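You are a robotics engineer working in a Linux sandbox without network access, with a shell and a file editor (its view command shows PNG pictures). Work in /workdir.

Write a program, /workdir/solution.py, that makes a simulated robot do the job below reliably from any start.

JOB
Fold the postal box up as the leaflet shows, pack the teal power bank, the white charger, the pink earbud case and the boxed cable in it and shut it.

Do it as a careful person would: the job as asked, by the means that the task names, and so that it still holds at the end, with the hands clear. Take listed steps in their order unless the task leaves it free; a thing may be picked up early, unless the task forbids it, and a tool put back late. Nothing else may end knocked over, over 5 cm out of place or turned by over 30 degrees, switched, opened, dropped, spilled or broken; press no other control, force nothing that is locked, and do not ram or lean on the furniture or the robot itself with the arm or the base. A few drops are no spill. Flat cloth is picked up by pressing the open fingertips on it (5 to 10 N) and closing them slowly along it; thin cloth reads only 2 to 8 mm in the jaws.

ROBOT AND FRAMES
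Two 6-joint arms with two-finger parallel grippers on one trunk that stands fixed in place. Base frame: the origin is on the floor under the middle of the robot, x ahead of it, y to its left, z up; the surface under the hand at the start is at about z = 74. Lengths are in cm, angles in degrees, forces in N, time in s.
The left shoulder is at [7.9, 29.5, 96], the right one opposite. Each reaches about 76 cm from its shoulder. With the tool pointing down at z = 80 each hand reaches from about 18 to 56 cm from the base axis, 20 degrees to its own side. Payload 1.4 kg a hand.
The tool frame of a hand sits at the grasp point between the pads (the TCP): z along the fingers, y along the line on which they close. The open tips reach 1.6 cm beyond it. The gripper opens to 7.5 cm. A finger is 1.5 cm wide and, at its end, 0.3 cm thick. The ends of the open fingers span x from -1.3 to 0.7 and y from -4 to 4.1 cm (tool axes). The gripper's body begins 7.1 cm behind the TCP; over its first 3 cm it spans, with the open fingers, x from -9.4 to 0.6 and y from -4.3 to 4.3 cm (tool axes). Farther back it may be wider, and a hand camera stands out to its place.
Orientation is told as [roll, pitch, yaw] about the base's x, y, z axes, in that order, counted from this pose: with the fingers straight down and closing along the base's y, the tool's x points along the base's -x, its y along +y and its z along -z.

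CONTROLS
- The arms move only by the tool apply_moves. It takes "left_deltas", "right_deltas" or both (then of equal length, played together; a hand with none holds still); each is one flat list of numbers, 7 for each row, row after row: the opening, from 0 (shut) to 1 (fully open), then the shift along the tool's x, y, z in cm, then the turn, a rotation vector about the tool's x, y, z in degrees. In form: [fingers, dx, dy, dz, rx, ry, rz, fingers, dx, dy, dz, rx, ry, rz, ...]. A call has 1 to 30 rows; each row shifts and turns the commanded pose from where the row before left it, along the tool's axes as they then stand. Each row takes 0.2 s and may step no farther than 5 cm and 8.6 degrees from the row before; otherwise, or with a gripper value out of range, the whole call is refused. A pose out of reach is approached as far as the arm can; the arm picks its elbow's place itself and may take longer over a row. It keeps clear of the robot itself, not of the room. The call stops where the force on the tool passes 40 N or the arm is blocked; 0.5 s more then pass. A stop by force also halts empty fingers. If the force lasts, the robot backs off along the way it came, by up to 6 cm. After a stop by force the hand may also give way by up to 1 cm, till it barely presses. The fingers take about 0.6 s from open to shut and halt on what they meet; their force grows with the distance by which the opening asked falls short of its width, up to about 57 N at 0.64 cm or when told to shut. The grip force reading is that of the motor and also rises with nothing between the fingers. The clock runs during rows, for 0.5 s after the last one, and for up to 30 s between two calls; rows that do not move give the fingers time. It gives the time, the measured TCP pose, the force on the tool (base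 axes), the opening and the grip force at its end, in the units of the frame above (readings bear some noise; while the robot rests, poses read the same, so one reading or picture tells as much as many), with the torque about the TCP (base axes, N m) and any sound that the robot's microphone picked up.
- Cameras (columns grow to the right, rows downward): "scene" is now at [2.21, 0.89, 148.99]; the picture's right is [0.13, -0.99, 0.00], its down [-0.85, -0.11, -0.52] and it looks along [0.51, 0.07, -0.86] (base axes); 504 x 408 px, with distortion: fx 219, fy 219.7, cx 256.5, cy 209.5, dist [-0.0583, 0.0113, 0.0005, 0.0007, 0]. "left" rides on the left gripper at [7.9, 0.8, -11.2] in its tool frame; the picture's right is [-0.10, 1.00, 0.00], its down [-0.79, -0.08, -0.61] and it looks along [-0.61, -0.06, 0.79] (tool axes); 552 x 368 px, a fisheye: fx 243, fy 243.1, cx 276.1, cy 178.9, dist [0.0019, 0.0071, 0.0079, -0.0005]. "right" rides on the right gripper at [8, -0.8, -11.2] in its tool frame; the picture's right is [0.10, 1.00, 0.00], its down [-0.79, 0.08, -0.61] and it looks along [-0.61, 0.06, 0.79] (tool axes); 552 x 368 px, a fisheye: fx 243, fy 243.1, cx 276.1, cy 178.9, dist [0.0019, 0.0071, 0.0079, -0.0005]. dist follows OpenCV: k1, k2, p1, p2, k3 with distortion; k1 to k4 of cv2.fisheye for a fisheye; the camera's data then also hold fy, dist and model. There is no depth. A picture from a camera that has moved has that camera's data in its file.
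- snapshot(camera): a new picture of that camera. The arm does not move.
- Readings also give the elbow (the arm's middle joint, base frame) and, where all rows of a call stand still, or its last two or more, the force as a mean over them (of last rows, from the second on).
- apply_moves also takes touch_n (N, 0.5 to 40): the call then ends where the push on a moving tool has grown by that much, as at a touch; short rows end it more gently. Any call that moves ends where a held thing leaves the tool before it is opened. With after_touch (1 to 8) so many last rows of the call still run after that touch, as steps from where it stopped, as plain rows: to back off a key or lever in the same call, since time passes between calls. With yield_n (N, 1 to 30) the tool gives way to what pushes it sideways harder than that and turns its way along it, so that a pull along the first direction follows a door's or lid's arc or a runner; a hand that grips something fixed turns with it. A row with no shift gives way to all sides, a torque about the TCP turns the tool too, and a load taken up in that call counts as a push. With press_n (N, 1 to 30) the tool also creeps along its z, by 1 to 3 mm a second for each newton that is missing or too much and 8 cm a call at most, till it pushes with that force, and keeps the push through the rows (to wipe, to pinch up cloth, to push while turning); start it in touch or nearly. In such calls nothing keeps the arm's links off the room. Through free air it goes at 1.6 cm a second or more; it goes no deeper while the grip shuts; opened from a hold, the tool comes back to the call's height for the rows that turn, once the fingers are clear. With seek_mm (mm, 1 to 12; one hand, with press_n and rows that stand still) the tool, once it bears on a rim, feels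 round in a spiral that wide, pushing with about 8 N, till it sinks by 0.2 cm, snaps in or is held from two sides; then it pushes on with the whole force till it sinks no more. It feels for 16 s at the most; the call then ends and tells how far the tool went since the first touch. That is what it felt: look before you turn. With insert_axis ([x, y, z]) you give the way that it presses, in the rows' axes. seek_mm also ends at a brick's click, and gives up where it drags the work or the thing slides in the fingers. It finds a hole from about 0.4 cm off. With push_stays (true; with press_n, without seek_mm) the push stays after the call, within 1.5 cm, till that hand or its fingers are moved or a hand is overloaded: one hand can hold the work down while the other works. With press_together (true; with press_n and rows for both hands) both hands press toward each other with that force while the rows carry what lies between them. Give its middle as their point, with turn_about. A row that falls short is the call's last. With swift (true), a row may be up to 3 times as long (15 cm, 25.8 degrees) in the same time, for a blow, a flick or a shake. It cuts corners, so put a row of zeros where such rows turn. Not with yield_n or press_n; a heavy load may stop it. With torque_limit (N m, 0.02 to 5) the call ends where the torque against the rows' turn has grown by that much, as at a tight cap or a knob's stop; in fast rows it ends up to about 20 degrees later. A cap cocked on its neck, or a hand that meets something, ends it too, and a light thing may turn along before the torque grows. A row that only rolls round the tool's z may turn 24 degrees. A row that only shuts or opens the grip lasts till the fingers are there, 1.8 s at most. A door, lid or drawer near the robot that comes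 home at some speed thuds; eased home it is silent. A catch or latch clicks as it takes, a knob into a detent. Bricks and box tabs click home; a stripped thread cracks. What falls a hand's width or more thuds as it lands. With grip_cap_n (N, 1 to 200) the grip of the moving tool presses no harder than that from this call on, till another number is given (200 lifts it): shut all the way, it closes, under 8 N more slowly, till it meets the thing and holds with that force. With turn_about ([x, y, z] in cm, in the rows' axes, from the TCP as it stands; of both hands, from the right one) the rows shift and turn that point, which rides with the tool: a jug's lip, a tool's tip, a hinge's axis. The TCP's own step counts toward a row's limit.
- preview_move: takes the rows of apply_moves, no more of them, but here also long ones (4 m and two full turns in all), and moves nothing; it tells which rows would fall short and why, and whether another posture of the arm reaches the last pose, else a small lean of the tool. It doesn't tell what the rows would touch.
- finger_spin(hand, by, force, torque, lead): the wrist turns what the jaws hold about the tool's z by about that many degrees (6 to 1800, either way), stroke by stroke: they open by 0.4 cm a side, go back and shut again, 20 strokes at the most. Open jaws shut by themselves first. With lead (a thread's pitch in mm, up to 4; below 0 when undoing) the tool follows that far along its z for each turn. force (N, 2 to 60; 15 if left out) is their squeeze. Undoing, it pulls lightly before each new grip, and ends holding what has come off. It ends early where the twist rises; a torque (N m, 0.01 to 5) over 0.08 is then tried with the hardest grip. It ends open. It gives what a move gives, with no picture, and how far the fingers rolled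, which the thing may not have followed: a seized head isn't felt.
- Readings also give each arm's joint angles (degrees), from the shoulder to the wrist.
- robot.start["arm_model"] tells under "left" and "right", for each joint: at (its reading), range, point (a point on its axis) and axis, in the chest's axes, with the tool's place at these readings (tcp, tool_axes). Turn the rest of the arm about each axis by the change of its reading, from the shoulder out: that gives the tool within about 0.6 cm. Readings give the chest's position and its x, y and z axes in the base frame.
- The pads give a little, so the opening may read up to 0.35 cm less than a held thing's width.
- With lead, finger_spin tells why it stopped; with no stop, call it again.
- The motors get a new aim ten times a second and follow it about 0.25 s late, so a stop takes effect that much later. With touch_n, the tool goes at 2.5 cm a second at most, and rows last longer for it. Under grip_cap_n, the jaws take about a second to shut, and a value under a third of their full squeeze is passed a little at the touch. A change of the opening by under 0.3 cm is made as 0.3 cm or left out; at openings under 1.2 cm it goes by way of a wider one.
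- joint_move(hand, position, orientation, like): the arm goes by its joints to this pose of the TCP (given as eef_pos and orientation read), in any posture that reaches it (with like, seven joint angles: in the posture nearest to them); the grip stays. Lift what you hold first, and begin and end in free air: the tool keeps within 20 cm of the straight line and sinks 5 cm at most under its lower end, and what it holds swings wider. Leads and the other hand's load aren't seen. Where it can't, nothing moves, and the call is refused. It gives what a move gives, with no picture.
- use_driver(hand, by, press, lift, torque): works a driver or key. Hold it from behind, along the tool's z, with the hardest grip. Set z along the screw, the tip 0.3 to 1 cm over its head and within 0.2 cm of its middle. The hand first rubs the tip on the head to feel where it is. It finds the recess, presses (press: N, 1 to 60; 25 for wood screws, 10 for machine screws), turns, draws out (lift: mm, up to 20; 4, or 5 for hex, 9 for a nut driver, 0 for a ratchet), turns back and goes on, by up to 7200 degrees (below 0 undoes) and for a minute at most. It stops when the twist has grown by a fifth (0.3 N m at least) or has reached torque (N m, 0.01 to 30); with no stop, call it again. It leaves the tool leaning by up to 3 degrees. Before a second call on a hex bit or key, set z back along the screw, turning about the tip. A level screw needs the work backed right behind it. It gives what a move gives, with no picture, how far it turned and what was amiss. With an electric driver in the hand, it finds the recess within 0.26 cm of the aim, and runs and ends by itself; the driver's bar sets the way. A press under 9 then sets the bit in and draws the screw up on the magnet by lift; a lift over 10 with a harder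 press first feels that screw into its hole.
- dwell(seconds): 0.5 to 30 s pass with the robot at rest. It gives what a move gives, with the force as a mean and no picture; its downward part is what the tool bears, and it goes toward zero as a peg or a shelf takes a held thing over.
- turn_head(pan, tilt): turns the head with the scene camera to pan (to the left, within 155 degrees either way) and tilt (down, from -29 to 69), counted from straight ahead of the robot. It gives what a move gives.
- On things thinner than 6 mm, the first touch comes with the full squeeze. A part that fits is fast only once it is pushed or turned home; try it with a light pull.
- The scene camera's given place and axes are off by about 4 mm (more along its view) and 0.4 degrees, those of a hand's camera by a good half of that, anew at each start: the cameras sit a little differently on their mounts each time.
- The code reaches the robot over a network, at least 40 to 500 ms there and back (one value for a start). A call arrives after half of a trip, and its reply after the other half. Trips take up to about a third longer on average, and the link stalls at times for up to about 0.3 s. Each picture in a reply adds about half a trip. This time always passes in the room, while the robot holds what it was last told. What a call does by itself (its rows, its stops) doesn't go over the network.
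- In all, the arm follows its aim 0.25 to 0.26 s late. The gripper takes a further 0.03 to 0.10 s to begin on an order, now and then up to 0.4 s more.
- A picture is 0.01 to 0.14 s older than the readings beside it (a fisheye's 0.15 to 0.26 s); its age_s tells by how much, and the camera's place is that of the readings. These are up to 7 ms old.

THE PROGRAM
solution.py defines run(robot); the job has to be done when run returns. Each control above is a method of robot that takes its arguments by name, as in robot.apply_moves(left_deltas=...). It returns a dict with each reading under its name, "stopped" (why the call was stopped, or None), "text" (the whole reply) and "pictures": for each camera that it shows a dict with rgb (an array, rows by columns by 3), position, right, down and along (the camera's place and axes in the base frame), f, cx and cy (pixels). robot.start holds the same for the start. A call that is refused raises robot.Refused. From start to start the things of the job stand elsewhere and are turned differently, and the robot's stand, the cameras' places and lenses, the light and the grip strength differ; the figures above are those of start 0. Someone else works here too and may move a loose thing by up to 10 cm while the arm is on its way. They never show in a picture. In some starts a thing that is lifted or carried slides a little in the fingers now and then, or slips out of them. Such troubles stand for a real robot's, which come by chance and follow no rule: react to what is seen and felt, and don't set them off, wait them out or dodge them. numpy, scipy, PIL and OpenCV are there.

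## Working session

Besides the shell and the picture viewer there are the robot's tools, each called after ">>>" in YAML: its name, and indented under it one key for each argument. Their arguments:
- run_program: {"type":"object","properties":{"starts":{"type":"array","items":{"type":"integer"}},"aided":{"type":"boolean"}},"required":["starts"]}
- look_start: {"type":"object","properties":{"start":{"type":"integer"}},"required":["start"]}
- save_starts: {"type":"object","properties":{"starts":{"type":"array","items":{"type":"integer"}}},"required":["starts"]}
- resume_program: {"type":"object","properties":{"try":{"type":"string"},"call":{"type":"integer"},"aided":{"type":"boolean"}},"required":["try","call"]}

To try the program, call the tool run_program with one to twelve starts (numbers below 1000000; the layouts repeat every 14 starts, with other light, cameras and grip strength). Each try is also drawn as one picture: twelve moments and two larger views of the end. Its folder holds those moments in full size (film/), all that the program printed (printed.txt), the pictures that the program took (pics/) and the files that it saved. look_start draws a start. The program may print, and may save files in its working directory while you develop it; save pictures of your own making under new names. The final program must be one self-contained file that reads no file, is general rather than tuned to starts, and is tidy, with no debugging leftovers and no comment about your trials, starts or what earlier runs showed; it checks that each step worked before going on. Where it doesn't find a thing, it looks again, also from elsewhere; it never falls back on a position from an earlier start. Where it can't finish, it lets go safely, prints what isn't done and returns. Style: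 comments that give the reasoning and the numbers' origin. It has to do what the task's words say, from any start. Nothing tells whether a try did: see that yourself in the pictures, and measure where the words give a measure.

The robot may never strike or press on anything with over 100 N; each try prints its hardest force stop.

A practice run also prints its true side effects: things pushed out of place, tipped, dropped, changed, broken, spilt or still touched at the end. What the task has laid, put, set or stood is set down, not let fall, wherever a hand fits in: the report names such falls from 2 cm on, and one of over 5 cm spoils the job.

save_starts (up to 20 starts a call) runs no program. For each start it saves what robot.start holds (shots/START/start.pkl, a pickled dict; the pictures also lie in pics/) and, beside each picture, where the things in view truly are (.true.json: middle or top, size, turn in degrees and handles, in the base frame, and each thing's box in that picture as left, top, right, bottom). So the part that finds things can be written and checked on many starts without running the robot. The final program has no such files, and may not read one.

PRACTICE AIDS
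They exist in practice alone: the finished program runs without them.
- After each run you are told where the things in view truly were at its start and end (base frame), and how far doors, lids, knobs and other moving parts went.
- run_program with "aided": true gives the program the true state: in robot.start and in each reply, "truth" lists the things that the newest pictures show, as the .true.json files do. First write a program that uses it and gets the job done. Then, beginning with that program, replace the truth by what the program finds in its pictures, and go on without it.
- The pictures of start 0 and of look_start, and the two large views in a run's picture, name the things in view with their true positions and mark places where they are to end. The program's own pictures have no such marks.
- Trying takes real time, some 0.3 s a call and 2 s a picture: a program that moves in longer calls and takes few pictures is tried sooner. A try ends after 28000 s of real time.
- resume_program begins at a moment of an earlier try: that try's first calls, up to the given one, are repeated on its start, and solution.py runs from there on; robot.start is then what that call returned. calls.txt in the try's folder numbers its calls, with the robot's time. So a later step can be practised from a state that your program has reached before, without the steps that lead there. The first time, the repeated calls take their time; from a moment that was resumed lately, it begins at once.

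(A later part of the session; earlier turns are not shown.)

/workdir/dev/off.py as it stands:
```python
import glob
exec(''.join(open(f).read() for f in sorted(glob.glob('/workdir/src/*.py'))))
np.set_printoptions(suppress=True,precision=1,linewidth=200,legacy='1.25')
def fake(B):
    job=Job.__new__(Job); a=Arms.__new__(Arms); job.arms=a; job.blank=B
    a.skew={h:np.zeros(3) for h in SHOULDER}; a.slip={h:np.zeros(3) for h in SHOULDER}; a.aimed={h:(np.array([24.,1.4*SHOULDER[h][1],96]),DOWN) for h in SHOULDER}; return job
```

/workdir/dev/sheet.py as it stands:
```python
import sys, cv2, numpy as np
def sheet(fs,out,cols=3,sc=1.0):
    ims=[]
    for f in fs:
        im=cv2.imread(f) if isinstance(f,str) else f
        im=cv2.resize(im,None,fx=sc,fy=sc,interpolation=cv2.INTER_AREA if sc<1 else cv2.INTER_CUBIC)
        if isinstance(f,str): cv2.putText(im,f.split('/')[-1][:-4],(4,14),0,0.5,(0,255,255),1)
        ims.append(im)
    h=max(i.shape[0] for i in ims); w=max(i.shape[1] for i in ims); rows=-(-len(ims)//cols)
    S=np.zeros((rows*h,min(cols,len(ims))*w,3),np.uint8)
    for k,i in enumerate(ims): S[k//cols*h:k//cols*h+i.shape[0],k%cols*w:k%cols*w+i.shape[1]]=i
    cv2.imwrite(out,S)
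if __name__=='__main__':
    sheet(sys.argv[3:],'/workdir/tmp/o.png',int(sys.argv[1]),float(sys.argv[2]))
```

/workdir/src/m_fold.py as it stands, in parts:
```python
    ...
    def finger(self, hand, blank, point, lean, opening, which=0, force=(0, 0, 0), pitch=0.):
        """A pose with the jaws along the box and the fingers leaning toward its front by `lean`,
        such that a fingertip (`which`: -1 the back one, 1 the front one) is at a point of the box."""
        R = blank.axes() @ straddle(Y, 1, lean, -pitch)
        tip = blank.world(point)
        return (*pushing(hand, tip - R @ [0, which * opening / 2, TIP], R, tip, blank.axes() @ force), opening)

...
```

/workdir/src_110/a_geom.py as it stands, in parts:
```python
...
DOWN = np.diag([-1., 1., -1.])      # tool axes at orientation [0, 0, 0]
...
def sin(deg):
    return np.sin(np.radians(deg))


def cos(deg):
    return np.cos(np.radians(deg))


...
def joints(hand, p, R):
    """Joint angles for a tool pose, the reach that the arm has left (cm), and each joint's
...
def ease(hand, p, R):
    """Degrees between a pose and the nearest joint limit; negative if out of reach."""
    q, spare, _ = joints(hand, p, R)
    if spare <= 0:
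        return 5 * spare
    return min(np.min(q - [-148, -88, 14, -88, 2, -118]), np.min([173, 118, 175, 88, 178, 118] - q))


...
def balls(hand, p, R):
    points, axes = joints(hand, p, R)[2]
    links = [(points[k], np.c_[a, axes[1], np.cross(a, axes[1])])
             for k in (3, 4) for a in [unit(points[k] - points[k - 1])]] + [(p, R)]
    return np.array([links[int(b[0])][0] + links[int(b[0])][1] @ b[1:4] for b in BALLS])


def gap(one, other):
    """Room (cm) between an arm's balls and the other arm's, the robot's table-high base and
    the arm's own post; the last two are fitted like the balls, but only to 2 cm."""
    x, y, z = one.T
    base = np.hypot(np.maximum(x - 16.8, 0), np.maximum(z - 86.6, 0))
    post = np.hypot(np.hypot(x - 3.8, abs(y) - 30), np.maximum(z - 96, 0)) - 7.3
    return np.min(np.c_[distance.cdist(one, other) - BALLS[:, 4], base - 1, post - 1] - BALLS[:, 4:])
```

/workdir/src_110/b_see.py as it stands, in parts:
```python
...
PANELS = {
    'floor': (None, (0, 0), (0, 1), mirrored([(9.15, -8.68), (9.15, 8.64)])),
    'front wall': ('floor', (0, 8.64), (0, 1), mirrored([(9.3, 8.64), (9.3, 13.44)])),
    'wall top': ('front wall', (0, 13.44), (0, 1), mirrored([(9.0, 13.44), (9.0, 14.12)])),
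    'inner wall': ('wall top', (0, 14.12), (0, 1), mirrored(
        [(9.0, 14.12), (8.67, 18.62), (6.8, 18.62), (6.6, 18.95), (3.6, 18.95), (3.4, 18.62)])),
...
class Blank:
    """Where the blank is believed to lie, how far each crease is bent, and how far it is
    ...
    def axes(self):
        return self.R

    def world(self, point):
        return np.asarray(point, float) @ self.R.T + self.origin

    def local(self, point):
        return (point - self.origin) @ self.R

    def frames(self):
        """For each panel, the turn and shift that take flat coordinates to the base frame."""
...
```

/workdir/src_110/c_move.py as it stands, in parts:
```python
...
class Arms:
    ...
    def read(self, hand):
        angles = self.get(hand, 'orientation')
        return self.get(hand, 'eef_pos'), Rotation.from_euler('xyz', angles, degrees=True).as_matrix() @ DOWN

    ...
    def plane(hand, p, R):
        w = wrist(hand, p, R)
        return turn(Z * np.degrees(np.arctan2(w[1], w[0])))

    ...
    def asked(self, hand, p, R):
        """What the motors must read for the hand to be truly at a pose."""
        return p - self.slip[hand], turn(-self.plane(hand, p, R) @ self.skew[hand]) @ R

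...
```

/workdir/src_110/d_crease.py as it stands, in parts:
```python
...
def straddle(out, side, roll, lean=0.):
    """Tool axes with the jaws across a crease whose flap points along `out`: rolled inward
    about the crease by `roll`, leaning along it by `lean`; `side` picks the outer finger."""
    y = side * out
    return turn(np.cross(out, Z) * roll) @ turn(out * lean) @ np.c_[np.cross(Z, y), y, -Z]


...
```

View /workdir/tmp/o.png

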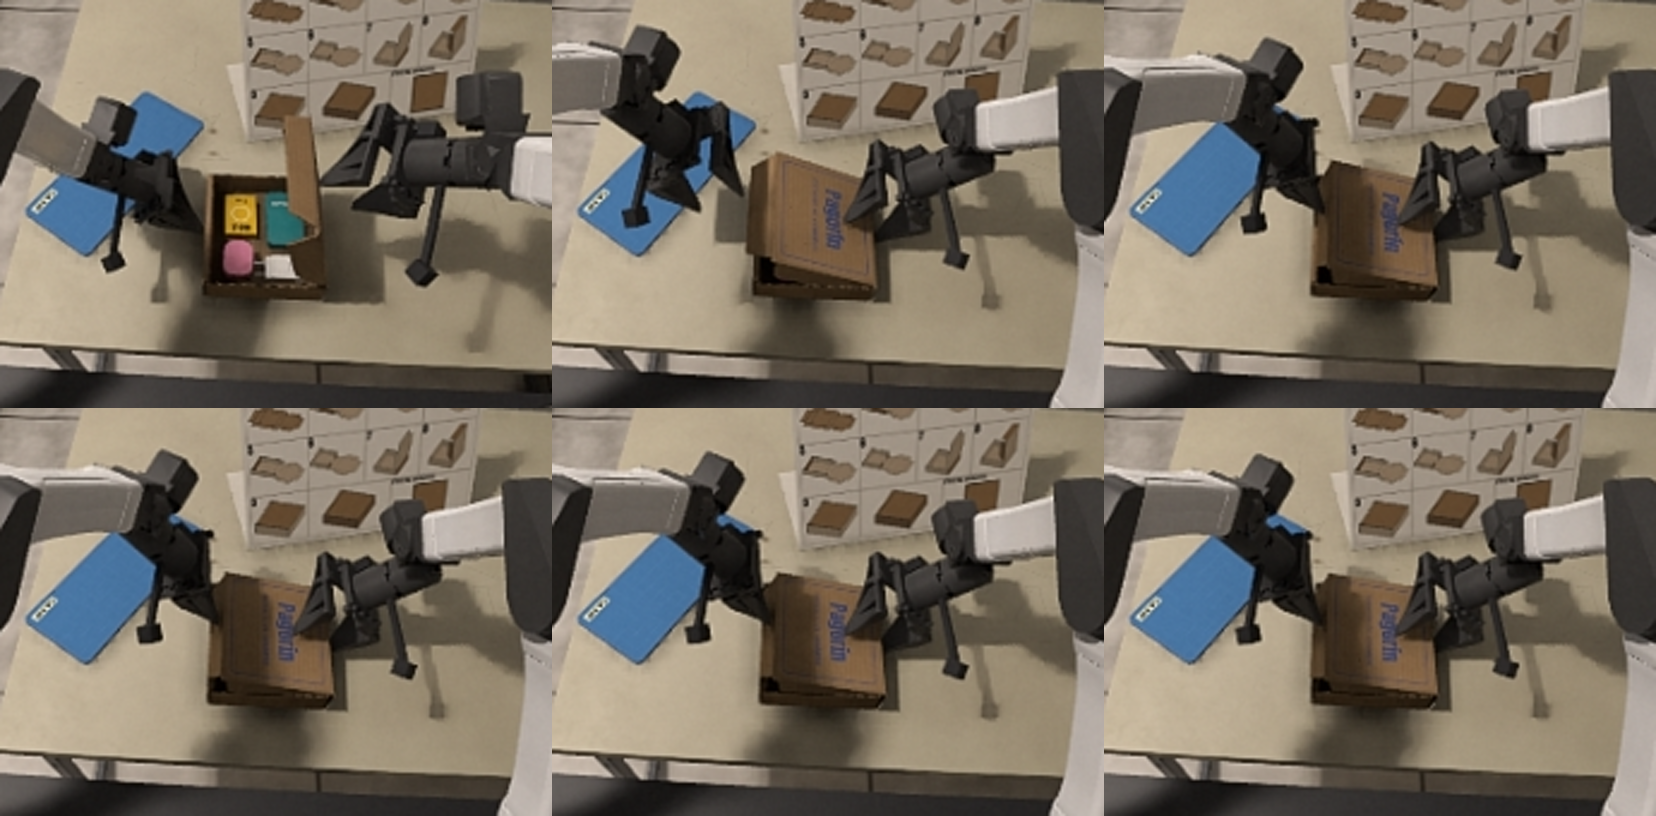

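View /workdir/runs/110_start28/film/07_1157s.png

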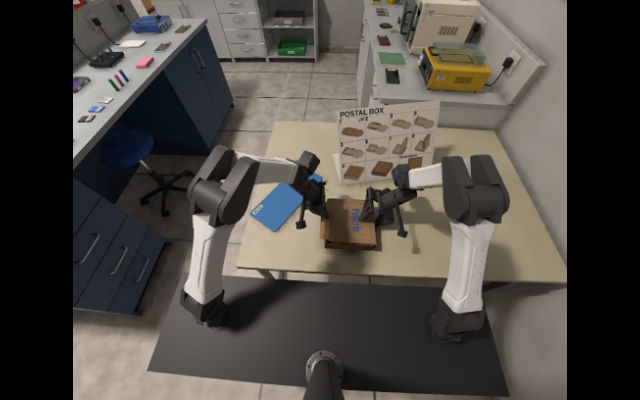

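```bash
cd /workdir && python - <<'E'
import cv2,glob,numpy as np
a=[cv2.imread(f'runs/110_start28/pics/{n}.png') for n in ('843_left','844_right','853_left','854_right')]
a=[cv2.convertScaleAbs(x,alpha=1.5,beta=10) for x in a]
cv2.imwrite('tmp/o.png',cv2.resize(np.vstack([np.hstack(a[:2]),np.hstack(a[2:])]),None,fx=1.5,fy=1.5,interpolation=cv2.INTER_CUBIC))
E
sed -n 110,469p src/b_see.py
```

```text
        hidden, frames = np.zeros(len(points), bool), self.frames()
        for name, panel in PANELS.items():
            R, t = frames[name]
            start, rays = (eye - t) @ R, (points - eye) @ R
            share = (CARD / 2 - start[2]) / (rays[:, 2] + 1e-9)
            hit, corners = start[:2] + share[:, None] * rays[:, :2], cv2.convexHull(np.float32(panel[3]))[:, 0]
            inward = unit(np.roll(corners, -1, axis=0) - corners)[:, ::-1] * [-1, 1]
            hidden |= ((share > 0) & ((1 - share) * abs(rays[:, 2]) > 0.2)
                       & (np.sum((hit[:, None] - corners) * inward, axis=2).min(axis=1) > -0.1))
        return hidden


# ---------------------------------------------------------------- pictures

APEX = (0.46, 0.19)      # where a fingertip's point shows: tool x, and y beyond the pad
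COARSE = 4               # pixels to a cell where whole silhouettes are compared


def sample(image, uv, order=1):
    return ndimage.map_coordinates(image, [uv[..., 1], uv[..., 0]], order=order)


def grid(xs, ys, z):
    return np.stack(np.meshgrid(xs, ys, [z], indexing='ij'), -1)[:, :, 0].astype(float)


class View:
    """One picture. A hand's camera rides on the tool, whose true pose differs from the one
    read by a turn `skew` (degrees) about the TCP and a shift `slip` (cm); the camera sits
    `mount` (cm, tool axes) off its given place. `tints` gathers the table's colour as this
    camera renders it; `limbs` are points of the arms that may be in the way."""

    def __init__(self, picture, tints, limbs=(), tool=None, opening=SPAN, skew=(0, 0, 0), slip=(0, 0, 0), mount=(0, 0, 0)):
        self.picture, self.tool, self.opening = picture, tool, opening
        self.limbs = limbs  #D
        self.skew, self.slip, self.mount = (np.array(v, float) for v in (skew, slip, mount))
        self.rgb = np.asarray(picture['rgb'], np.float32)
        log = np.log(cv2.GaussianBlur(self.rgb, (0, 0), 0.9) + 2)
        self.light, self.open = log.mean(axis=2), self.open_pixels()
        # log(red / green) and log(green / blue) ignore shadows
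        red, yellow = log[..., 0] - log[..., 1], log[..., 1] - log[..., 2]
        uv = self.project(grid(np.arange(33, 57), np.arange(-36, 37), TABLE))
        spots = np.array([sample(image, uv, 0) for image in (red, yellow, self.light, self.open)]).reshape(4, -1).T
        spots = spots[(abs(spots[:, 0] - 0.04) < 0.07) & (abs(spots[:, 1] - 0.135) < 0.085) & (spots[:, 2] > 4) & (spots[:, 3] > 0)]
        if len(spots) > 80:
            tints.append(np.median(spots[:, :2], axis=0))
        tint = np.median(tints, axis=0) if tints else (0.04, 0.135)
        self.red, self.yellow = red - tint[0], yellow - tint[1]
        # lit card lies 0.14 and 0.16 from the table, shaded card up to thrice as far the same way
        astray = abs(self.yellow - 1.25 * self.red)
        self.card = (np.clip((self.red + self.yellow - 0.04) / 0.22, 0, 1) * np.clip(3 - 10 * astray, 0, 1)
                     * np.clip(3 * (self.light - np.log(12)), 0, 1))
        # fine detail, which is strongest on the card's corrugated edges
        self.busy = cv2.GaussianBlur(abs(self.light - cv2.GaussianBlur(self.light, (0, 0), 2)), (0, 0), 1.5)
        # within 7 cm of an arm, only card and table can be trusted to be what they seem
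        self.armless = np.ones_like(self.open)
        for point in limbs:
            size = picture['f'] * 7 / np.linalg.norm(point - self.camera()[0])
            cv2.circle(self.armless, np.int32(self.project(point[None])[0].clip(-2000, 2000)), int(size), 0, -1)
        table = (abs(self.red) < 0.06) & (abs(self.yellow) < 0.07) & (self.light > np.log(40))
        self.clear = np.maximum(np.maximum(self.card, table), self.armless * (astray < 0.3)) * self.open

    def camera(self):
        axes = np.array([self.picture[k] for k in ('right', 'down', 'along')], float).T
        place = np.array(self.picture['position'], float)
        if self.tool is None:
            return place, axes
        E = turn(self.skew)
        return self.tool[0] + self.slip + E @ (place - self.tool[0] + self.tool[1] @ self.mount), E @ axes

    def project(self, points):
        place, axes = self.camera()
        c, k = self.picture, self.picture['dist']
        x, y, z = np.moveaxis((points - place[..., None, :]) @ axes, -1, 0)
        if c['model'] == 'fisheye':
            r = np.maximum(np.hypot(x, y), 1e-9)
            angle = np.arctan2(r, z)
            a2 = np.minimum(angle**2, 2.)
            gain = angle / r * (1 + a2 * (k[0] + a2 * (k[1] + a2 * (k[2] + a2 * k[3]))))
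            x, y = x * gain, y * gain
        else:
            x, y = x / np.maximum(z, 1.), y / np.maximum(z, 1.)
            r2 = np.minimum(x * x + y * y, 4.)
            gain = 1 + r2 * (k[0] + r2 * (k[1] + r2 * k[4]))
            x, y = (x * gain + 2 * k[2] * x * y + k[3] * (r2 + 2 * x * x),
                    y * gain + k[2] * (r2 + 2 * y * y) + 2 * k[3] * x * y)
        return np.stack([c['f'] * x + c['cx'], c['fy'] * y + c['cy']], axis=-1)

    def on_tool(self, points):
        return self.tool[0] + self.slip + np.array(points, float) @ (turn(self.skew) @ self.tool[1]).T

    def open_pixels(self):
        """1 where the picture shows the room, 0 on its border and on the camera's own gripper."""
        mask = np.zeros(self.rgb.shape[:2], np.float32)
        mask[3:-3, 3:-3] = 1
        if self.tool is not None:
            rows, columns = np.indices(mask.shape) - np.array([self.picture['cy'], self.picture['cx']])[:, None, None]
            mask[(np.hypot(rows, columns) > 266) | (rows > 66) & (abs(columns) < 160)] = 0
            for side in (-1, 1):
                # a finger is a wedge that grows from its tip to 10 cm by 2 cm at its root
                wedge = [(x, side * (self.opening / 2 + y), TIP + 0.15 - depth) for depth in (0, 2, 5, 9)
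                         for x in (0.9, -0.2 - depth) for y in (-0.15, 0.5 + 0.22 * depth)]
                cv2.fillConvexPoly(mask, cv2.convexHull(np.int32(self.project(self.on_tool(wedge)).round())), 0)
        return mask

    def find_mount(self):
        """The camera's offset on the open gripper, from where the fingertips show; or None."""
        tips = self.on_tool([[APEX[0], s * (self.opening / 2 + APEX[1]), TIP] for s in (-1, 1)])
        found = []
        for u, v in self.project(tips):
            patch = cv2.resize(cv2.getRectSubPix(self.rgb.mean(axis=2), (40, 40), (u, v + 6)), (160, 160))
            dark, bright = np.percentile(patch[110:], 15), np.median(patch[:20])
            labels, _ = ndimage.label(patch < (dark + bright) / 2)
            rows, columns = np.nonzero(labels == np.argmax(np.bincount(labels[140:].ravel())[1:]) + 1) if labels[140:].any() else ((), ())
            if bright < dark + 25 or len(rows) == 0 or rows.min() < 8:
                return None
            top = rows < rows.min() + 10
            found.append([u + (columns[top].mean() - 79.5) / 4, v + 6 + (rows[top].mean() - 79.5) / 4])
        axes = turn(self.skew) @ self.tool[1]
        J = np.stack([(self.project(tips - 0.1 * a) - self.project(tips)).ravel() / 0.1 for a in axes.T], axis=1)
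        miss = (found - self.project(tips)).ravel()
        offset = np.linalg.solve(J.T @ J + 2 * np.eye(3), J.T @ miss)
        return self.mount + offset if np.abs(miss - J @ offset).max() < 1.2 else None


def silhouette(uv, shape, scale=1):
    """The pixels that the panels cover, given those of their rims' points."""
    mask = np.zeros(shape, np.uint8)
    for part in np.split(np.int32(16 * ((uv + 0.5) / scale - 0.5)), SPLITS):
        cv2.fillPoly(mask, [part], 1, shift=4)
    return mask


def search(score, spread, seed=0):
    """Where `score` is highest: guesses are drawn round zero, then round the best of each
    draw (the cross-entropy method)."""
    random, mean, cover = np.random.default_rng(seed), 0. * spread, np.diag(spread**2.)
    for _ in range(12):
        guesses = random.multivariate_normal(mean, cover, 64)
        best = guesses[np.argsort(-score(guesses))[:10]]
        cover, mean = 0.45 * cover + 0.55 * np.cov(best.T) + 0.3 * np.outer(*[best.mean(axis=0) - mean] * 2), best.mean(axis=0)
    return mean


class Marks:
    """The rim points that a picture should show: on the silhouette, as an edge against other
    card, or as a dark line (a shallow crease, or a sheet seen edge-on)."""

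    def __init__(self, view, blank):
        (points, tangents, normals), eye = blank.rims(), view.camera()[0]
        uv = view.project(points)
        covered = silhouette(uv, view.light.shape)
        keep = np.flatnonzero(~DOUBLE & (sample(view.open, uv, 0) > 0))
        keep = keep[~blank.hides(eye, points[keep])]
        points, tangents, normals, uv = points[keep], tangents[keep], normals[keep], uv[keep]
        across = unit(view.project(points + 0.2 * tangents) - uv)[:, ::-1] * [1, -1]
        ahead, behind = (np.any([sample(covered, uv + k * s * across, 0) for k in (3, 6)], axis=0) for s in (1, -1))
        across *= np.where(ahead, -1, 1)[:, None]
        thick = np.sum((view.project(points + normals * CARD / 2) - uv) * across, axis=1)
        width = abs(np.sum((view.project(points + 0.45 * np.cross(normals, tangents)) - uv) * across, axis=1))
        self.view, self.index, self.across, self.cut = view, keep, across, ~CREASED[keep]
        self.outer, self.thin = ahead ^ behind, ~ahead & ~behind
        flat = ahead & behind & ~self.cut & np.array([abs(blank.bent[name]) < 45 for name in OWNER[keep]], bool)
        self.line = np.where(self.thin, abs(thick) + 3, width * flat)
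        # a silhouette runs along the card's outermost face, a crease along the nearer one
        self.face = np.where(self.outer, np.sign(thick), np.sign(np.sum((eye - points) * normals, axis=1)) * ~self.cut * ~self.thin)
        self.uv = uv + (thick * self.face)[:, None] * across
        # crowded marks, as on an edge seen end-on, say no more than one every few pixels
        crowd = np.maximum(1 - distance.cdist(uv, uv) / 7, 0).sum(axis=1)
        # the wall top's two creases lie too close together to tell apart
        faint = flat & ((width < 2.2) | np.isin(OWNER[keep], ('wall top', 'inner wall')))
        self.weight = np.where(self.outer | self.thin, 1, 0.6) * ~faint / crowd

    def offsets(self, blank):
        """How far along their normals the marks move for other guesses."""
        points, _, normals = (part[..., self.index, :] for part in blank.rims())
        return np.sum((self.view.project(points + normals * self.face[:, None] * CARD / 2) - self.uv) * self.across, axis=-1)

    def match(self, reach):
        """How far along its normal each mark finds its edge or line, and how clearly (0 to 1);
        the latter is NaN where something dark is in the way."""
        offsets, normal = np.arange(-reach, reach + 1.), self.across[:, None]

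        def profile(image, beside=0.):
            path = self.uv[:, None] + (np.arange(-reach - 3, reach + 4.) + beside)[..., None] * normal
            values = np.mean([sample(image, path + t * normal[..., ::-1] * [1, -1]) for t in (-2, 0, 2)], axis=0)
            threes = (values[:, :-2] + values[:, 1:-1] + values[:, 2:]) / 3
            return threes[:, :-4], values[:, 3:-3], threes[:, 4:]

        card, light, clear, busy = (profile(image) for image in (self.view.card, self.view.light, self.view.clear, self.view.busy))
        left, right = (profile(self.view.light, s * self.line[:, None])[1] for s in (-1, 1))
        groove, inside = (left + right) / 2 - light[1] - 0.3 * abs(left - right), np.minimum(card[0], card[2]) > 0.6
        shade = abs(light[0] - light[2])
        # a crease is some 6 % darker than the card on both sides, a wall 25 % or more
        step = np.select([kind[:, None] for kind in (self.outer, self.thin, self.line > 0, self.cut)], [
            (card[0] - card[2]) * np.minimum(2 * clear[2], 1), 2.5 * groove, np.maximum(16 * groove * (groove < 0.2), 4 * shade) * inside,
            (14 * busy[1] + shade) * inside], 4 * shade * inside)
        at = np.argmax(np.minimum(step, 0.7 + 0.1 * step) * (1 - 0.4 * (offsets / reach)**2), axis=1)
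        near = np.clip(at[:, None] + np.arange(-2, 3), 0, 2 * reach)
        top = np.take_along_axis(step, near, axis=1)
        weight = np.maximum(top - 0.6 * top.max(axis=1, keepdims=True), 1e-6)
        sure = np.clip(2.5 * top.max(axis=1) - 0.6, 0, 1)
        blocked = (sure < 0.5) & (np.minimum(clear[0], clear[2])[:, reach] < 0.4)
        return np.sum(weight * near, axis=1) / weight.sum(axis=1) - reach, np.where(blocked, np.nan, sure)

    def agreement(self):
        """The weight of the marks that lie on their edges, and of those that could."""
        miss, sure = self.match(3)
        return np.nansum(self.weight * sure / (1 + (miss / 2)**4)), np.sum(self.weight[~np.isnan(sure)])


class Fit:
    """The blank as one picture shows it. `doubt` says how far each number of the `guess` may
    be off: 'place' (cm), 'yaw', 'tilt', the hand's 'skew' (degrees) and 'slip' (cm), and
    the creases by their names. All of these are searched and fitted together."""

    def __init__(self, view, guess, doubt):
        doubt = {'place': 1.5, 'yaw': 3, 'tilt': 0, 'skew': 1.5, 'slip': 0.3, **doubt}
        view = copy.copy(view)      # the fit corrects its pose
        self.view, self.guess, self.names = view, guess, [name for name in PANELS if doubt.get(name)]
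        self.start = np.array([0, 0, guess.yaw, guess.tilt, *view.skew, *view.slip, *(guess.bent[n] for n in self.names)])
        self.spread = np.array([doubt[k] for k in ['place'] * 2 + ['yaw', 'tilt'] + ['skew'] * 3 + ['slip'] * 3 + self.names], float)
        shape = np.array(view.card.shape[::-1]) // COARSE
        self.votes = cv2.resize(view.clear * (2 * view.card - 1), shape, interpolation=cv2.INTER_AREA)
        self.apart = ndimage.distance_transform_edt((view.card < 0.5) & (view.clear > 0.4))
        unknown, tries = np.flatnonzero(self.spread[10:] > 7), []
        small = [self.names[k] for k in unknown if self.names[k].endswith(('wing', 'ear'))]
        # right fits match 0.75 to 0.9 of their marks; the worse the best so far, the wider the search
        for seed, (width, enough) in enumerate(((0, 1), (1.2, 0.8), (1.7, 0.76), (2.4, 0.68), (4, 0.62), (6, 0))):
            z = search(self.overlap, width * (self.spread > 0), seed) if width else np.zeros(len(self.start))
            z, _ = self.refine(z, (9, 5), small)
            if width and self.spread[1] > 0.5:
                z = self.scan(z, 1, 0.35)       # the silhouette says least along the box
            for k in unknown:
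                z = self.scan(z, 10 + k, 3.5)
            z, blur = self.refine(z, (6, 4, 3))
            on, of = Marks(view, self.apply(z)).agreement()
            tries.append((1.4 * on - 0.4 * of + self.overlap(z[None])[0], on / max(of, 15), z, blur))
            self.score, self.share, z, blur = max(tries, key=lambda one: one[0])
            if self.share > enough:
                break
        self.blank, self.unsure = self.apply(z), dict(zip(self.names, (blur * self.spread)[10:]))

    def apply(self, z):
        """Set the view, and give the blank, that are `z` doubts away from the guess."""
        x = self.start + z * self.spread
        self.view.skew, self.view.slip = x[..., 4:7], x[..., 7:10]
        place = [self.guess.x, self.guess.y] + x[..., :2] @ about(Z, self.guess.yaw)[:2, :2].T
        return Blank(*place.T, x.T[2], {**self.guess.bent, **dict(zip(self.names, x.T[10:]))}, x.T[3])

    def overlap(self, zs):
        """How well guesses explain the picture's card: by the area they cover and, as a sheet
        seen edge-on has none, by how close their rims keep to it."""
        uvs = self.view.project(self.apply(zs).rims()[0])
        area = np.array([self.votes[silhouette(uv, self.votes.shape, COARSE) > 0].sum() for uv in uvs])
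        stray = np.minimum(sample(self.apart, uvs[:, ~DOUBLE], 0), 12).sum(axis=1)
        return area / 6 - stray / 40 - 3 * np.log(1 + zs**2 / 2).sum(axis=1)

    def scan(self, z, k, stride):
        """Try one number at all values that its doubt allows: a flap that was just worked on, at any angle."""
        most = 3.3 if self.spread[k] < 15 else 9
        values = np.arange(-most, most, stride / self.spread[k])
        values = values[abs(self.start[k] + values * self.spread[k] - 55) < 68]
        zs = np.tile(z, (1 + len(values), 1))
        zs[1:, k] = values
        edges = np.array([Marks(self.view, self.apply(trial)).agreement() for trial in zs]) @ [1.4, -0.4]
        return zs[np.argmax(edges + self.overlap(zs))]

    def refine(self, z, reaches, but=()):
        """Pull the marks, `but` those of some flaps, onto the picture's edges. Also gives what
        is left of each doubt."""
        for reach in reaches:
            marks = Marks(self.view, self.apply(z))
            miss, sure = marks.match(reach)
            sure = np.nan_to_num(sure) * ~np.isin(OWNER[marks.index], but)
            moves = marks.offsets(self.apply(z + 0.02 * np.eye(len(z) + 1, len(z))))
            J, step = (moves[:-1] - moves[-1]).T / 0.02, 0 * z
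            for scale in np.array([0.6, 0.4, 0.3, 0.3, 0.3]) * reach + 0.6:
                # neighbours err alike, so a mark counts as if it were good to 1.5 pixels only
                weight = marks.weight * sure / (1 + ((miss - J @ step) / scale)**2)**2 / 1.5**2
                prior = 1 / (1 + (z + step)**2 / 4)
                normal = J.T @ (J * weight[:, None]) + np.diag(prior)
                step = np.linalg.solve(normal, J.T @ (weight * miss) - prior * z)
            z = z + step
        return z, np.sqrt(np.diag(np.linalg.inv(normal)))


def table_edge(view, blank):
    """The x of the table's near edge: the last strong brightening on the way to the blank."""
    xs = np.arange(12, blank.x - 10, 0.25)
    light = sample(view.light, view.project(grid(xs, np.arange(-30, 12), TABLE)))
    rise = np.median(light[6:] - light[:-6], axis=1)
    steps = np.flatnonzero((rise == ndimage.maximum_filter1d(rise, 15)) & (rise > 0.35))
    return xs[3 + steps[-1]] if len(steps) else blank.x - 14


def tray_outline(view):
    """Points round the blue tray."""
    spots = grid(np.arange(20, 90, 0.5), np.arange(-10, 55, 0.5), TABLE + 0.6)
    red, green, blue = (sample(view.rgb[..., k], view.project(spots)) for k in range(3))
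    labels, count = ndimage.label(ndimage.binary_opening((blue > 1.6 * red) & (blue > 1.2 * green) & (green > 1.25 * red), iterations=1))
    if count == 0:
        raise Trouble('the tray is not to be seen')
    corners = cv2.boxPoints(cv2.minAreaRect(spots[labels == 1 + np.argmax(np.bincount(labels.ravel())[1:])][:, :2].astype(np.float32)))
    return np.linspace(corners, np.roll(corners, -1, axis=0), 30, axis=1).reshape(-1, 2)


def colour_votes(view, name):
    """For each pixel: 1 if it has a thing's colour, -1 if it has another, 0 if it can't tell."""
    red, yellow = view.red + 0.035, view.yellow + 0.115     # from white rather than from the table
    hue, saturation = np.degrees(np.arctan2(yellow, red)) % 360, np.hypot(red, yellow)
    if ITEMS[name][2]:
        low, high, least = ITEMS[name][2]
        like = np.float32((hue > low) & (hue < high) & (saturation > least) & (view.light > np.log(18)))
        unlike = 1 - like
    else:
        # the charger's top outshines the table; its sides take on the colour of what it lies on
        bright = np.clip((view.light - np.percentile(view.light[view.open > 0], 85) + 0.55) / 0.6, 0, 1)
        like = np.float32(bright * (saturation < 0.075))
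        unlike = 1. * ((saturation > 0.25) | (abs(view.red) < 0.04) & (abs(view.yellow) < 0.04) | (view.card > 0.8))
    like = cv2.morphologyEx(like, cv2.MORPH_CLOSE, np.ones((5, 5)))     # over the print
    return view.open * (like - unlike * (1 - like) * np.maximum(view.armless, view.light > np.log(70)))


def find_item(view, name, near, support):
    """Look for a thing within 13 cm of the points `near`. `support` tells the height of its
    foot at a place. Gives the middle of its foot and the heading of its long side, or None."""
    (length, width, height, cut), votes, eye = ITEMS[name][0], colour_votes(view, name), view.camera()[0]
    spots = grid(*(np.arange(min(along) - 15, max(along) + 15, 0.4) for along in np.transpose(near)), TABLE + 2.4)
    like = np.maximum(sample(votes, view.project(spots)), 0)
    blobs = ndimage.gaussian_filter(like, 3) - ndimage.gaussian_filter(like, 9)
    blobs *= distance.cdist(spots.reshape(-1, 3)[:, :2], near).min(axis=1).reshape(blobs.shape) < 13
    peaks = (blobs == ndimage.maximum_filter(blobs, 11)) & (blobs > 0.15)
    corners = np.array([(a * (length / 2 - cut * k), b * (width / 2 - cut * (1 - k))) for a in (-1, 1) for b in (-1, 1) for k in (0, 1)])
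    cell, found = 0.1, []
    for spot in spots[peaks][np.argsort(-blobs[peaks])[:3]]:
        # the picture as it falls on the plane of the thing's top
        top = support(spot) + height
        origin = (eye + (spot - eye) * (eye[2] - top) / (eye[2] - spot[2]))[:2] - 9
        plan = sample(votes, view.project(grid(*(origin[:, None] + np.arange(0, 18, cell)), top)))

        def covered(x, y, heading):
            rim = origin + 9 + [x, y] + corners @ about(Z, heading)[:2, :2].T
            foot = eye[:2] + (rim - eye[:2]) * (eye[2] - top) / (eye[2] - top + height)
            hull = cv2.convexHull(np.int32((np.r_[rim, foot] - origin)[:, ::-1] / cell + 0.5))
            return cv2.fillConvexPoly(np.zeros(plan.shape, np.uint8), hull, 1) > 0

        def score(guesses):
            return np.array([plan[covered(*guess)].sum() for guess in guesses])

        # a squarish thing also fits fairly well when turned by a right angle
        tries = [base + search(lambda more: score(base + more), np.array([0.8, 0.8, 20])) for base in np.outer((0, 60, 120), Z)]
        best = tries[np.argmax(score(tries))]
        inside = covered(*best)
        beside = ndimage.binary_dilation(inside, iterations=12) & ~inside
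        quality = min(plan[inside].mean(), 0.15 - plan[beside].mean())
        found.append((quality, np.array([*origin + 9 + best[:2], top - height]), best[2]))
    quality, *place = max(found, key=lambda one: one[0], default=(0,))
    ITEMLOG[:] = [round(float(one[0]), 2) for one in found]  #D
    return place if quality > (0.33 if view.tool is None else 0.5) else None
```

View /workdir/tmp/o.png

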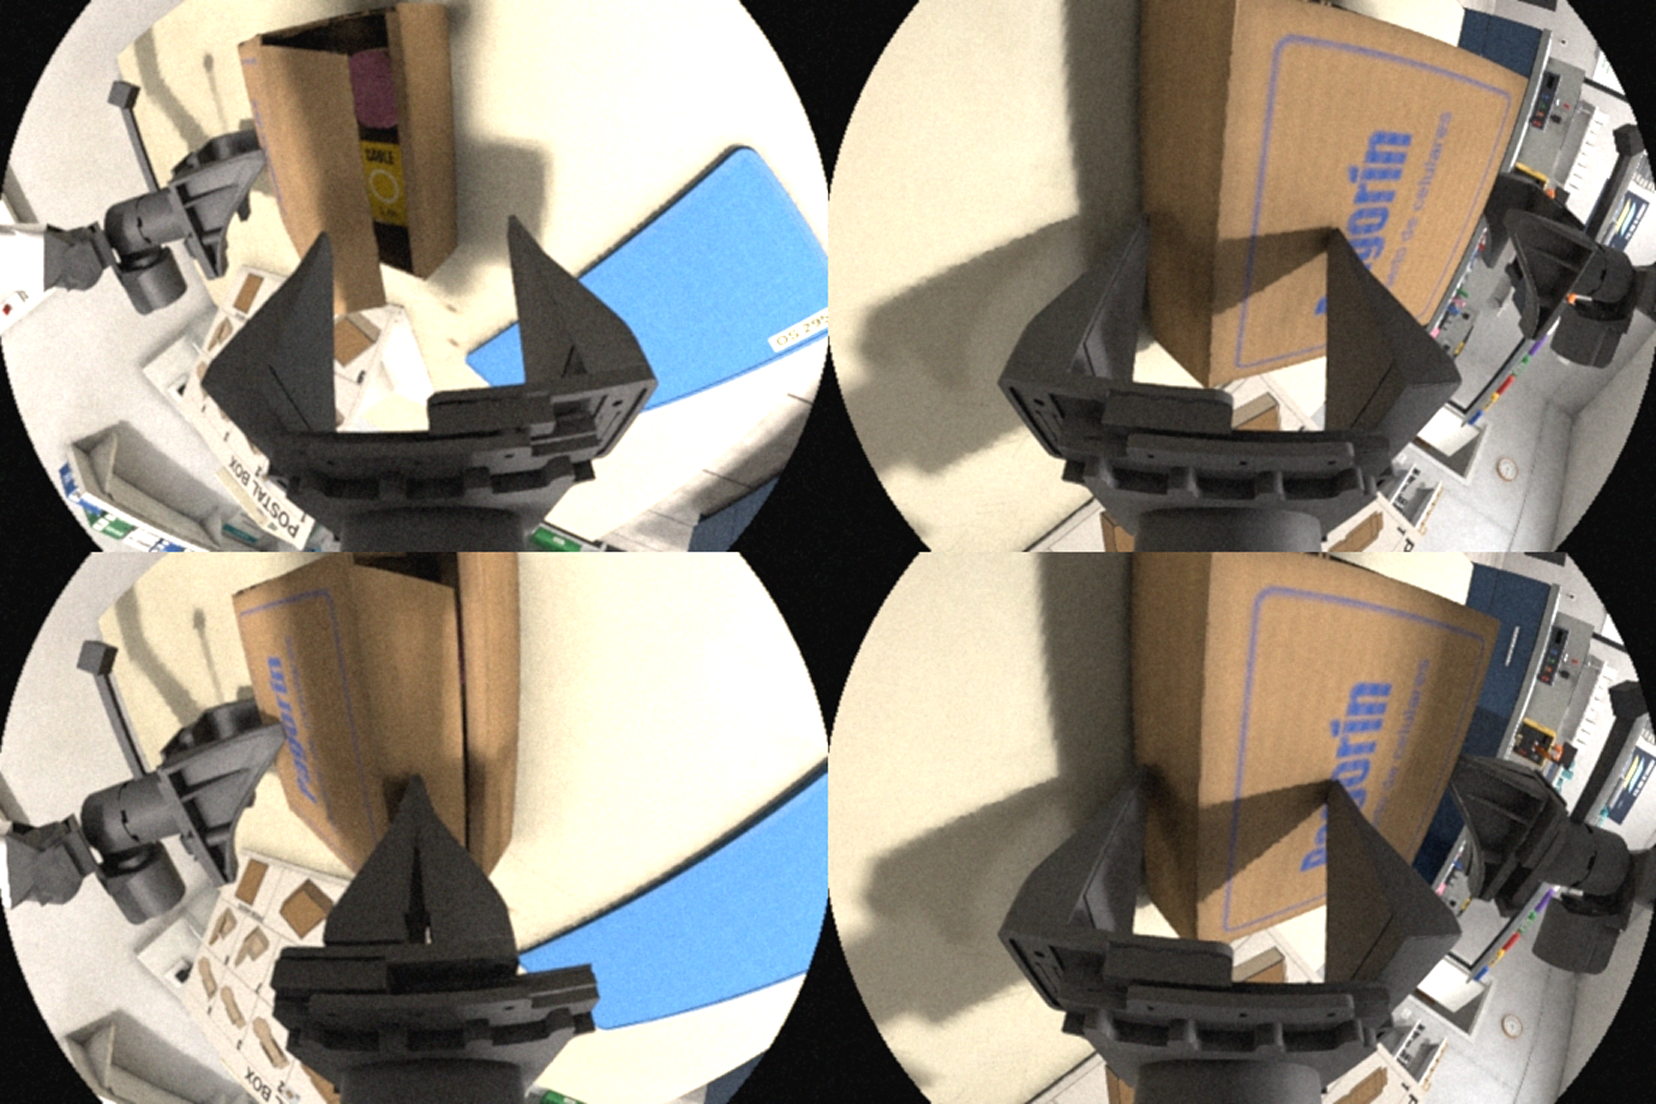

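```bash
cd /workdir && for s in 28 31 34 39; do echo "#### $s"; awk '/== front call/{f=1} /== far back ear/{f=0} f' runs/110_start$s/detail.txt | grep -v HEARD | cut -c1-150; grep nudged runs/110_start$s/detail.txt; done; grep -n -i "stop" runs/110_start36/detail.txt | head -3 | cut -c1-250
```

```text
#### 28
== front call 441
under 0,-0,-0  | 67,73 | 63,62 [5.4 5.7] [-1.  1.  1.] w5.0 g0 [40.1, -13.3] 12
up 74,8,7  | 78,65 | 85,82 [0.3 7.2] [-0.  3.  0.] w1.0 g0 [40.4, -13.4] 1
  v35 l c455 0.78 at 40.1,-13.9,1 err[-0.4 -0.5  0.7] [ 0.5 -1.5 -0.6] [-1.  -0.2 -0.3] front wall 36/38 near front ear 65/86 far side 73/64 far front
looked 38,1,1  | 90,64 | 86,62 [9.1 9.8] [-0. -1.  1.] w7.5 g0 [40.5, -13.4] 0
hooked 91,60,14  | 90,76 | 90,117 [-4.2  6.4] [-2.  4.  5.] w5.3 g0
down 90,87,13  | 90,92 | 90,110 [-4.3  4.5] [-0.  2. 11.] w4.6 g0
down 91,82,23  | 90,92 | 90,108 [-4.1  3.8] [-2.  3. 28.] w4.1 g0
down 90,97,55 tab -2.93 | 90,90 | 90,90 [-3.1  0.9] [-2.  0.  2.] w3.1 g1
pinched 90,70,110 tab -0.62 | 91,88 | 90,90 [-1.   1.2] [ 2. -4.  1.] w0.8 g57 [40.5, -13.4] 1
slid 0 90,73,107 tab -0.63 | 90,88 | 90,90 [-0.9  0.7] [ 2.  0. 18.] w0.9 g20 [40.5, -13.4] 0
slid 2 90,80,100 tab -0.63 | 90,89 | 90,90 [-0.7  0.3] [-0.  0. 22.] w0.9 g20
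let go 90,80,99 tab -0.75 | 90,89 | 90,90 [-3.5  9.2] [ 1. -3. -0.] w7.5 g0
  v36 l c495 0.82 at 40.1,-13.9,1 err[-0.4 -0.5  0.7] [ 0.9  0.5 -1.8] [-0.5 -0.1 -0.4]
nudged 0,-0,-0  | 86,73 | 63,62 [-2.6  7.1] [ 0. -1. -2.] w0.0 g44
#### 31
== front call 437
under 0,-0,-0  | 68,77 | 64,66 [5.2 5.7] [-1.  0.  1.] w5.0 g0 [38.8, -14.5] 11
up 76,7,6  | 81,69 | 86,84 [0.2 7.1] [-0.  3. -0.] w1.0 g0 [39.3, -14.4] 3
  v34 l c452 0.86 at 39.6,-14.0,1 err[0.3 0.3 0.1] [2.4 0.3 2.8] [-0.   0.3 -0.7] front wall 37/39 near front ear 67/86 far side 78/69 far front ear 7
looked 39,1,1  | 90,69 | 86,66 [8.8 9.6] [0. 0. 0.] w7.5 g0 [39.3, -14.3] 0
hooked 91,56,14  | 90,76 | 90,110 [-4.3  6.6] [-1.  4.  3.] w5.3 g0
down 90,90,13  | 90,90 | 90,99 [-4.5  4.2] [-1.  1.  5.] w4.7 g1
down 90,98,28  | 90,90 | 90,90 [-4.2  2.5] [0. 0. 4.] w4.3 g0
down 90,97,60 tab -2.51 | 90,90 | 90,90 [-3.3  0.9] [ 2. -2.  4.] w3.2 g1
pinched 90,68,112 tab -0.63 | 90,89 | 90,90 [-0.9  1. ] [ 0. -4. -4.] w0.8 g52 [39.4, -14.1] 0
slid 0 90,70,110 tab -0.63 | 90,89 | 90,90 [-0.8  0.6] [ 1. -1. 12.] w0.9 g17 [39.3, -14.0] 0
slid 2 90,80,100 tab -0.64 | 90,89 | 90,90 [-0.8  0.3] [-1.  0. 20.] w0.9 g18
let go 90,80,99 tab -0.75 | 91,89 | 90,90 [-3.5  9.5] [ 1. -0. -1.] w7.5 g0 [39.3, -14.0] 1
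  v35 l c492 0.82 at 39.6,-14.0,1 err[0.3 0.  0.1] [ 2.8 -0.9  1.1] [ 0.5  0.4 -0.4]
nudged 0,-0,-0  | 86,77 | 64,66 [-2.8  7.1] [-0. -0. -1.] w0.0 g36 [39.5, -14.5] 0
#### 34
== front call 562
under 1,-0,-0  | 65,76 | 68,61 [5.4 5.7] [-0.  0.  1.] w5.0 g0 [39.6, -15.1] 11
up 69,9,8  | 82,66 | 85,80 [0.1 7.1] [-0.  4.  1.] w1.0 g1 [40.1, -15.2] 5
  v47 l c577 0.84 at 39.9,-14.2,1 err[-0.   1.1  0.9] [0.1 4.6 1.2] [-0.1  2.  -1. ] front wall 31/35 wall top 7/1 near front ear 68/84 far side 77/66
looked 35,1,1  | 89,66 | 84,61 [9.1 9.9] [ 0. -0.  0.] w7.5 g0 [40.0, -15.3] 1
hooked 91,60,13  | 89,77 | 90,114 [-4.2  6.6] [-1.  5.  6.] w5.3 g0 [40.2, -15.7] 1
down 90,94,21  | 90,90 | 90,92 [-4.4  4.2] [0. 0. 6.] w4.6 g0 [40.1, -15.7] 1
down 90,97,44  | 90,90 | 90,90 [-4.5  2.2] [ 1. -2.  2.] w4.2 g1 [39.9, -15.5] 1
down 90,96,55 tab -3.02 | 90,90 | 90,90 [-3.6  0.9] [-2. -0.  2.] w2.9 g1 [39.7, -15.1] 0
pinched 90,68,112 tab -0.62 | 90,88 | 90,90 [-1.1  1.1] [ 1. -4. -2.] w0.9 g58 [40.0, -14.6] 1
slid 0 90,74,107 tab -0.63 | 89,88 | 90,90 [-1.   0.4] [-1. -1. 10.] w0.9 g16 [39.7, -14.7] 1
slid 0 90,75,106 tab -0.63 | 89,88 | 90,90 [-1.   0.2] [ 0. -2. 20.] w0.9 g16
pinched 90,76,104 tab -0.63 | 89,89 | 90,90 [-1.1  2.2] [ 2. -3.  1.] w0.9 g58 [40.0, -14.7] 1
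slid 0 90,78,102 tab -0.63 | 89,89 | 90,90 [-1.   1.8] [ 1. -1. 17.] w0.9 g19
slid 2 90,80,100 tab -0.63 | 89,89 | 90,90 [-1.1  1.3] [-1.  0. 22.] w0.9 g19
let go 90,80,99 tab -0.75 | 89,89 | 90,90 [-3.6  9.2] [ 2. -2. -1.] w7.5 g0 [40.0, -14.8] 1
  v48 l c629 0.84 at 39.9,-14.2,1 err[-0.1  0.6 -0.1] [2.1 4.7 1.4] [ 0.4  2.4 -1.3]
nudged 1,-0,-0  | 85,76 | 69,61 [-2.6  7.2] [ 2. -2. -1.] w0.0 g44
#### 39
== front call 539
under 0,-0,-0  | 68,78 | 69,62 [5.4 5.5] [0. 0. 2.] w5.0 g0 [39.1, -17.2] 12
up 73,8,7  | 79,68 | 85,82 [0.2 7.1] [-1.  3.  0.] w1.0 g0 [39.4, -17.2] 0
  v42 l c554 0.81 at 39.8,-17.3,1 err[ 0.4  0.  -0.4] [ 0.5  1.3 -0. ] [ 0.1  0.4 -0.7] front wall 37/37 near front ear 71/87 far side 79/68
looked 37,1,1  | 91,68 | 87,62 [8.9 9.5] [0. 0. 1.] w7.5 g0 [39.4, -17.3] 0
hooked 91,55,13  | 91,76 | 90,110 [-4.1  6.6] [-2.  3.  5.] w5.3 g0
down 89,97,12  | 91,90 | 90,90 [-4.3  4.1] [-1.  2.  4.] w4.6 g1
down 90,98,34  | 91,90 | 90,90 [-4.2  2.3] [-1.  0.  4.] w4.2 g1
down 90,97,58 tab -2.70 | 91,90 | 90,90 [-3.3  0.9] [-1. -1.  3.] w3.1 g1
pinched 90,68,112 tab -0.63 | 91,88 | 90,90 [-1.1  1.2] [ 2. -6. -1.] w0.9 g52 [39.5, -16.9] 1
slid 0 90,73,107 tab -0.63 | 90,88 | 90,90 [-0.9  0.6] [-0. -1. 14.] w0.9 g17 [39.5, -16.8] 0
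slid 2 90,81,100 tab -0.64 | 90,89 | 90,90 [-0.8  0.3] [ 0. -2. 21.] w0.9 g18
   STOP seat_tabs<roll_front<fold_front stopped in row 2 (left hand): force 40 N 
let go 90,80,99 tab -0.75 | 90,89 | 90,90 [-3.7  9. ] [ 2. -2. -1.] w7.5 g0 [39.5, -16.9] 0
  v43 l c595 0.82 at 39.8,-17.3,1 err[ 0.3 -0.4 -1.4] [ 1.5  2.1 -1.7] [ 0.5  0.6 -0.6]
nudged 0,-0,-0  | 87,78 | 69,62 [-2.4  7.3] [-2. -0. -1.] w0.0 g40
49:   STOP push_ear<fold_front_ears<run left hand OOR: row 11 (row 11: the arm can't take that pose from this posture; short by 0.7 cm and 0.0 degrees
50:   STOP settle<push_ear<fold_front_ears left hand OOR: row 2 (row 2: the arm can't take that pose from this posture; short by 1.2 cm and 1.0 degrees)
53:   STOP push_ear<fold_front_ears<run left hand OOR: row 9 (row 9: the arm can't take that pose from this posture; short by 1.1 cm and 0.0 degrees)
```

```bash
cd /workdir && cat > tmp/t8.py <<'E'
exec(open('/workdir/dev/off.py').read())
DEV.update(dry=True,loud=False)
def rightgrip(B,angle=86,lean=28,v=-4):
    out=np.array([-1.,0,0]); R=B.axes()@straddle(out,1,angle-90,lean*out[0])
    return B.world([-9.15,v,-0.2]+3.6*(out*cos(angle)+Z*sin(angle))),R
B=Blank(40.3,-19.2,0); B.bent.update({'near side':86,'far side':72}); job=fake(B); job.arms.aimed['right']=rightgrip(B)
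job.arms.skew['left']=job.arms.plane('left',B.world([0,10,5]),DOWN).T@np.array([-4,-2.1,1.3]); job.arms.slip['left']=np.array([-1.8,-.6,1.2])
for name in ('near front ear','far front ear'):
  side=np.sign(PANELS[name][1][0])
  for lean,pitch in ((-28,19*side),(-28,10*side),(-28,0),(-38,19*side),(-38,10*side),(-45,19*side)):
    r=[]
    for angle,rise in ((-34,5),(-34,0),(20,0),(60,0),(90,0),(110,0),(130,0),(70,5)):
        F,t=Blank(B.x,B.y,B.yaw,{**B.bent,name:angle}).frames()[name]
        P=job.finger('left',B,B.local(F@[side*11.9,12.1,-.65]+t)+rise*Z,lean,0,pitch=pitch)
        A=job.arms.asked('left',*P[:2]); q,sp,_=joints('left',*A)
        r.append(f"{job.arms.ease('left',*P):.0f}/{4*gap(balls('left',*A),balls('right',*job.arms.aimed['right'])):.0f}")
    print(name[:4],lean,pitch,*r,q.round())
E
python tmp/t8.py; python dev/sheet.py 3 1 runs/110_start34/film/{07,08,09,10,11}_* runs/110_start36/film/11_* >/dev/null; ls runs/110_start34/film; sed -n '966,976p' runs/110_start34/calls.txt
```

```text
near -28 -19.0 32/41 40/31 32/44 22/53 10/50 -3/46 -5/40 12/50 [38. 72. 35. 76. 58. 32.]
near -28 -10.0 46/32 54/21 47/34 41/43 37/47 34/45 34/40 32/50 [39. 58. 61. 56. 63. 38.]
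near -28 0 59/21 67/10 62/23 57/32 54/36 52/36 52/34 48/41 [41. 48. 78. 40. 70. 43.]
near -38 -19.0 44/37 48/30 43/43 35/52 30/51 28/46 25/41 27/50 [36. 65. 53. 61. 50. 30.]
near -38 -10.0 54/28 54/20 53/33 53/42 51/46 50/46 50/41 45/50 [37. 53. 73. 43. 55. 37.]
near -45 -19.0 43/35 43/29 42/43 42/52 40/51 38/46 37/41 35/51 [34. 62. 62. 53. 44. 28.]
far  -28 19.0 4/67 16/69 44/67 50/58 48/50 44/45 37/42 46/55 [36. 56. 60. 36. 81. 42.]
far  -28 10.0 -17/73 -15/73 12/72 28/63 25/55 17/50 -2/47 21/61 [34. 69. 35. 56. 74. 38.]
far  -28 0 -37/80 -35/79 -19/78 -12/70 -13/62 -16/57 -21/52 -15/69 [32. 80. 14. 75. 68. 34.]
far  -38 19.0 34/72 36/75 55/73 61/65 60/57 57/52 52/48 59/60 [33. 52. 73. 21. 72. 44.]
far  -38 10.0 -6/79 -5/80 35/79 44/70 44/62 40/57 32/54 42/67 [31. 61. 56. 38. 65. 40.]
far  -45 19.0 44/76 45/79 57/77 61/69 61/61 60/56 58/52 65/64 [31. 50. 80. 11. 67. 47.]
00_0s.png
01_41s.png
02_109s.png
03_172s.png
04_272s.png
05_513s.png
06_632s.png
07_866s.png
08_1005s.png
09_1220s.png
10_1479s.png
11_1500s.png
966 1409.8 s snapshot
967 1413.9 s apply_moves
968 1415.1 s dwell
969 1415.3 s snapshot
970 1420.5 s apply_moves
971 1423.1 s dwell
972 1423.5 s snapshot
973 1425.0 s apply_moves
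974 1426.1 s joint_move
975 1428.4 s apply_moves
976 1429.7 s dwell
```

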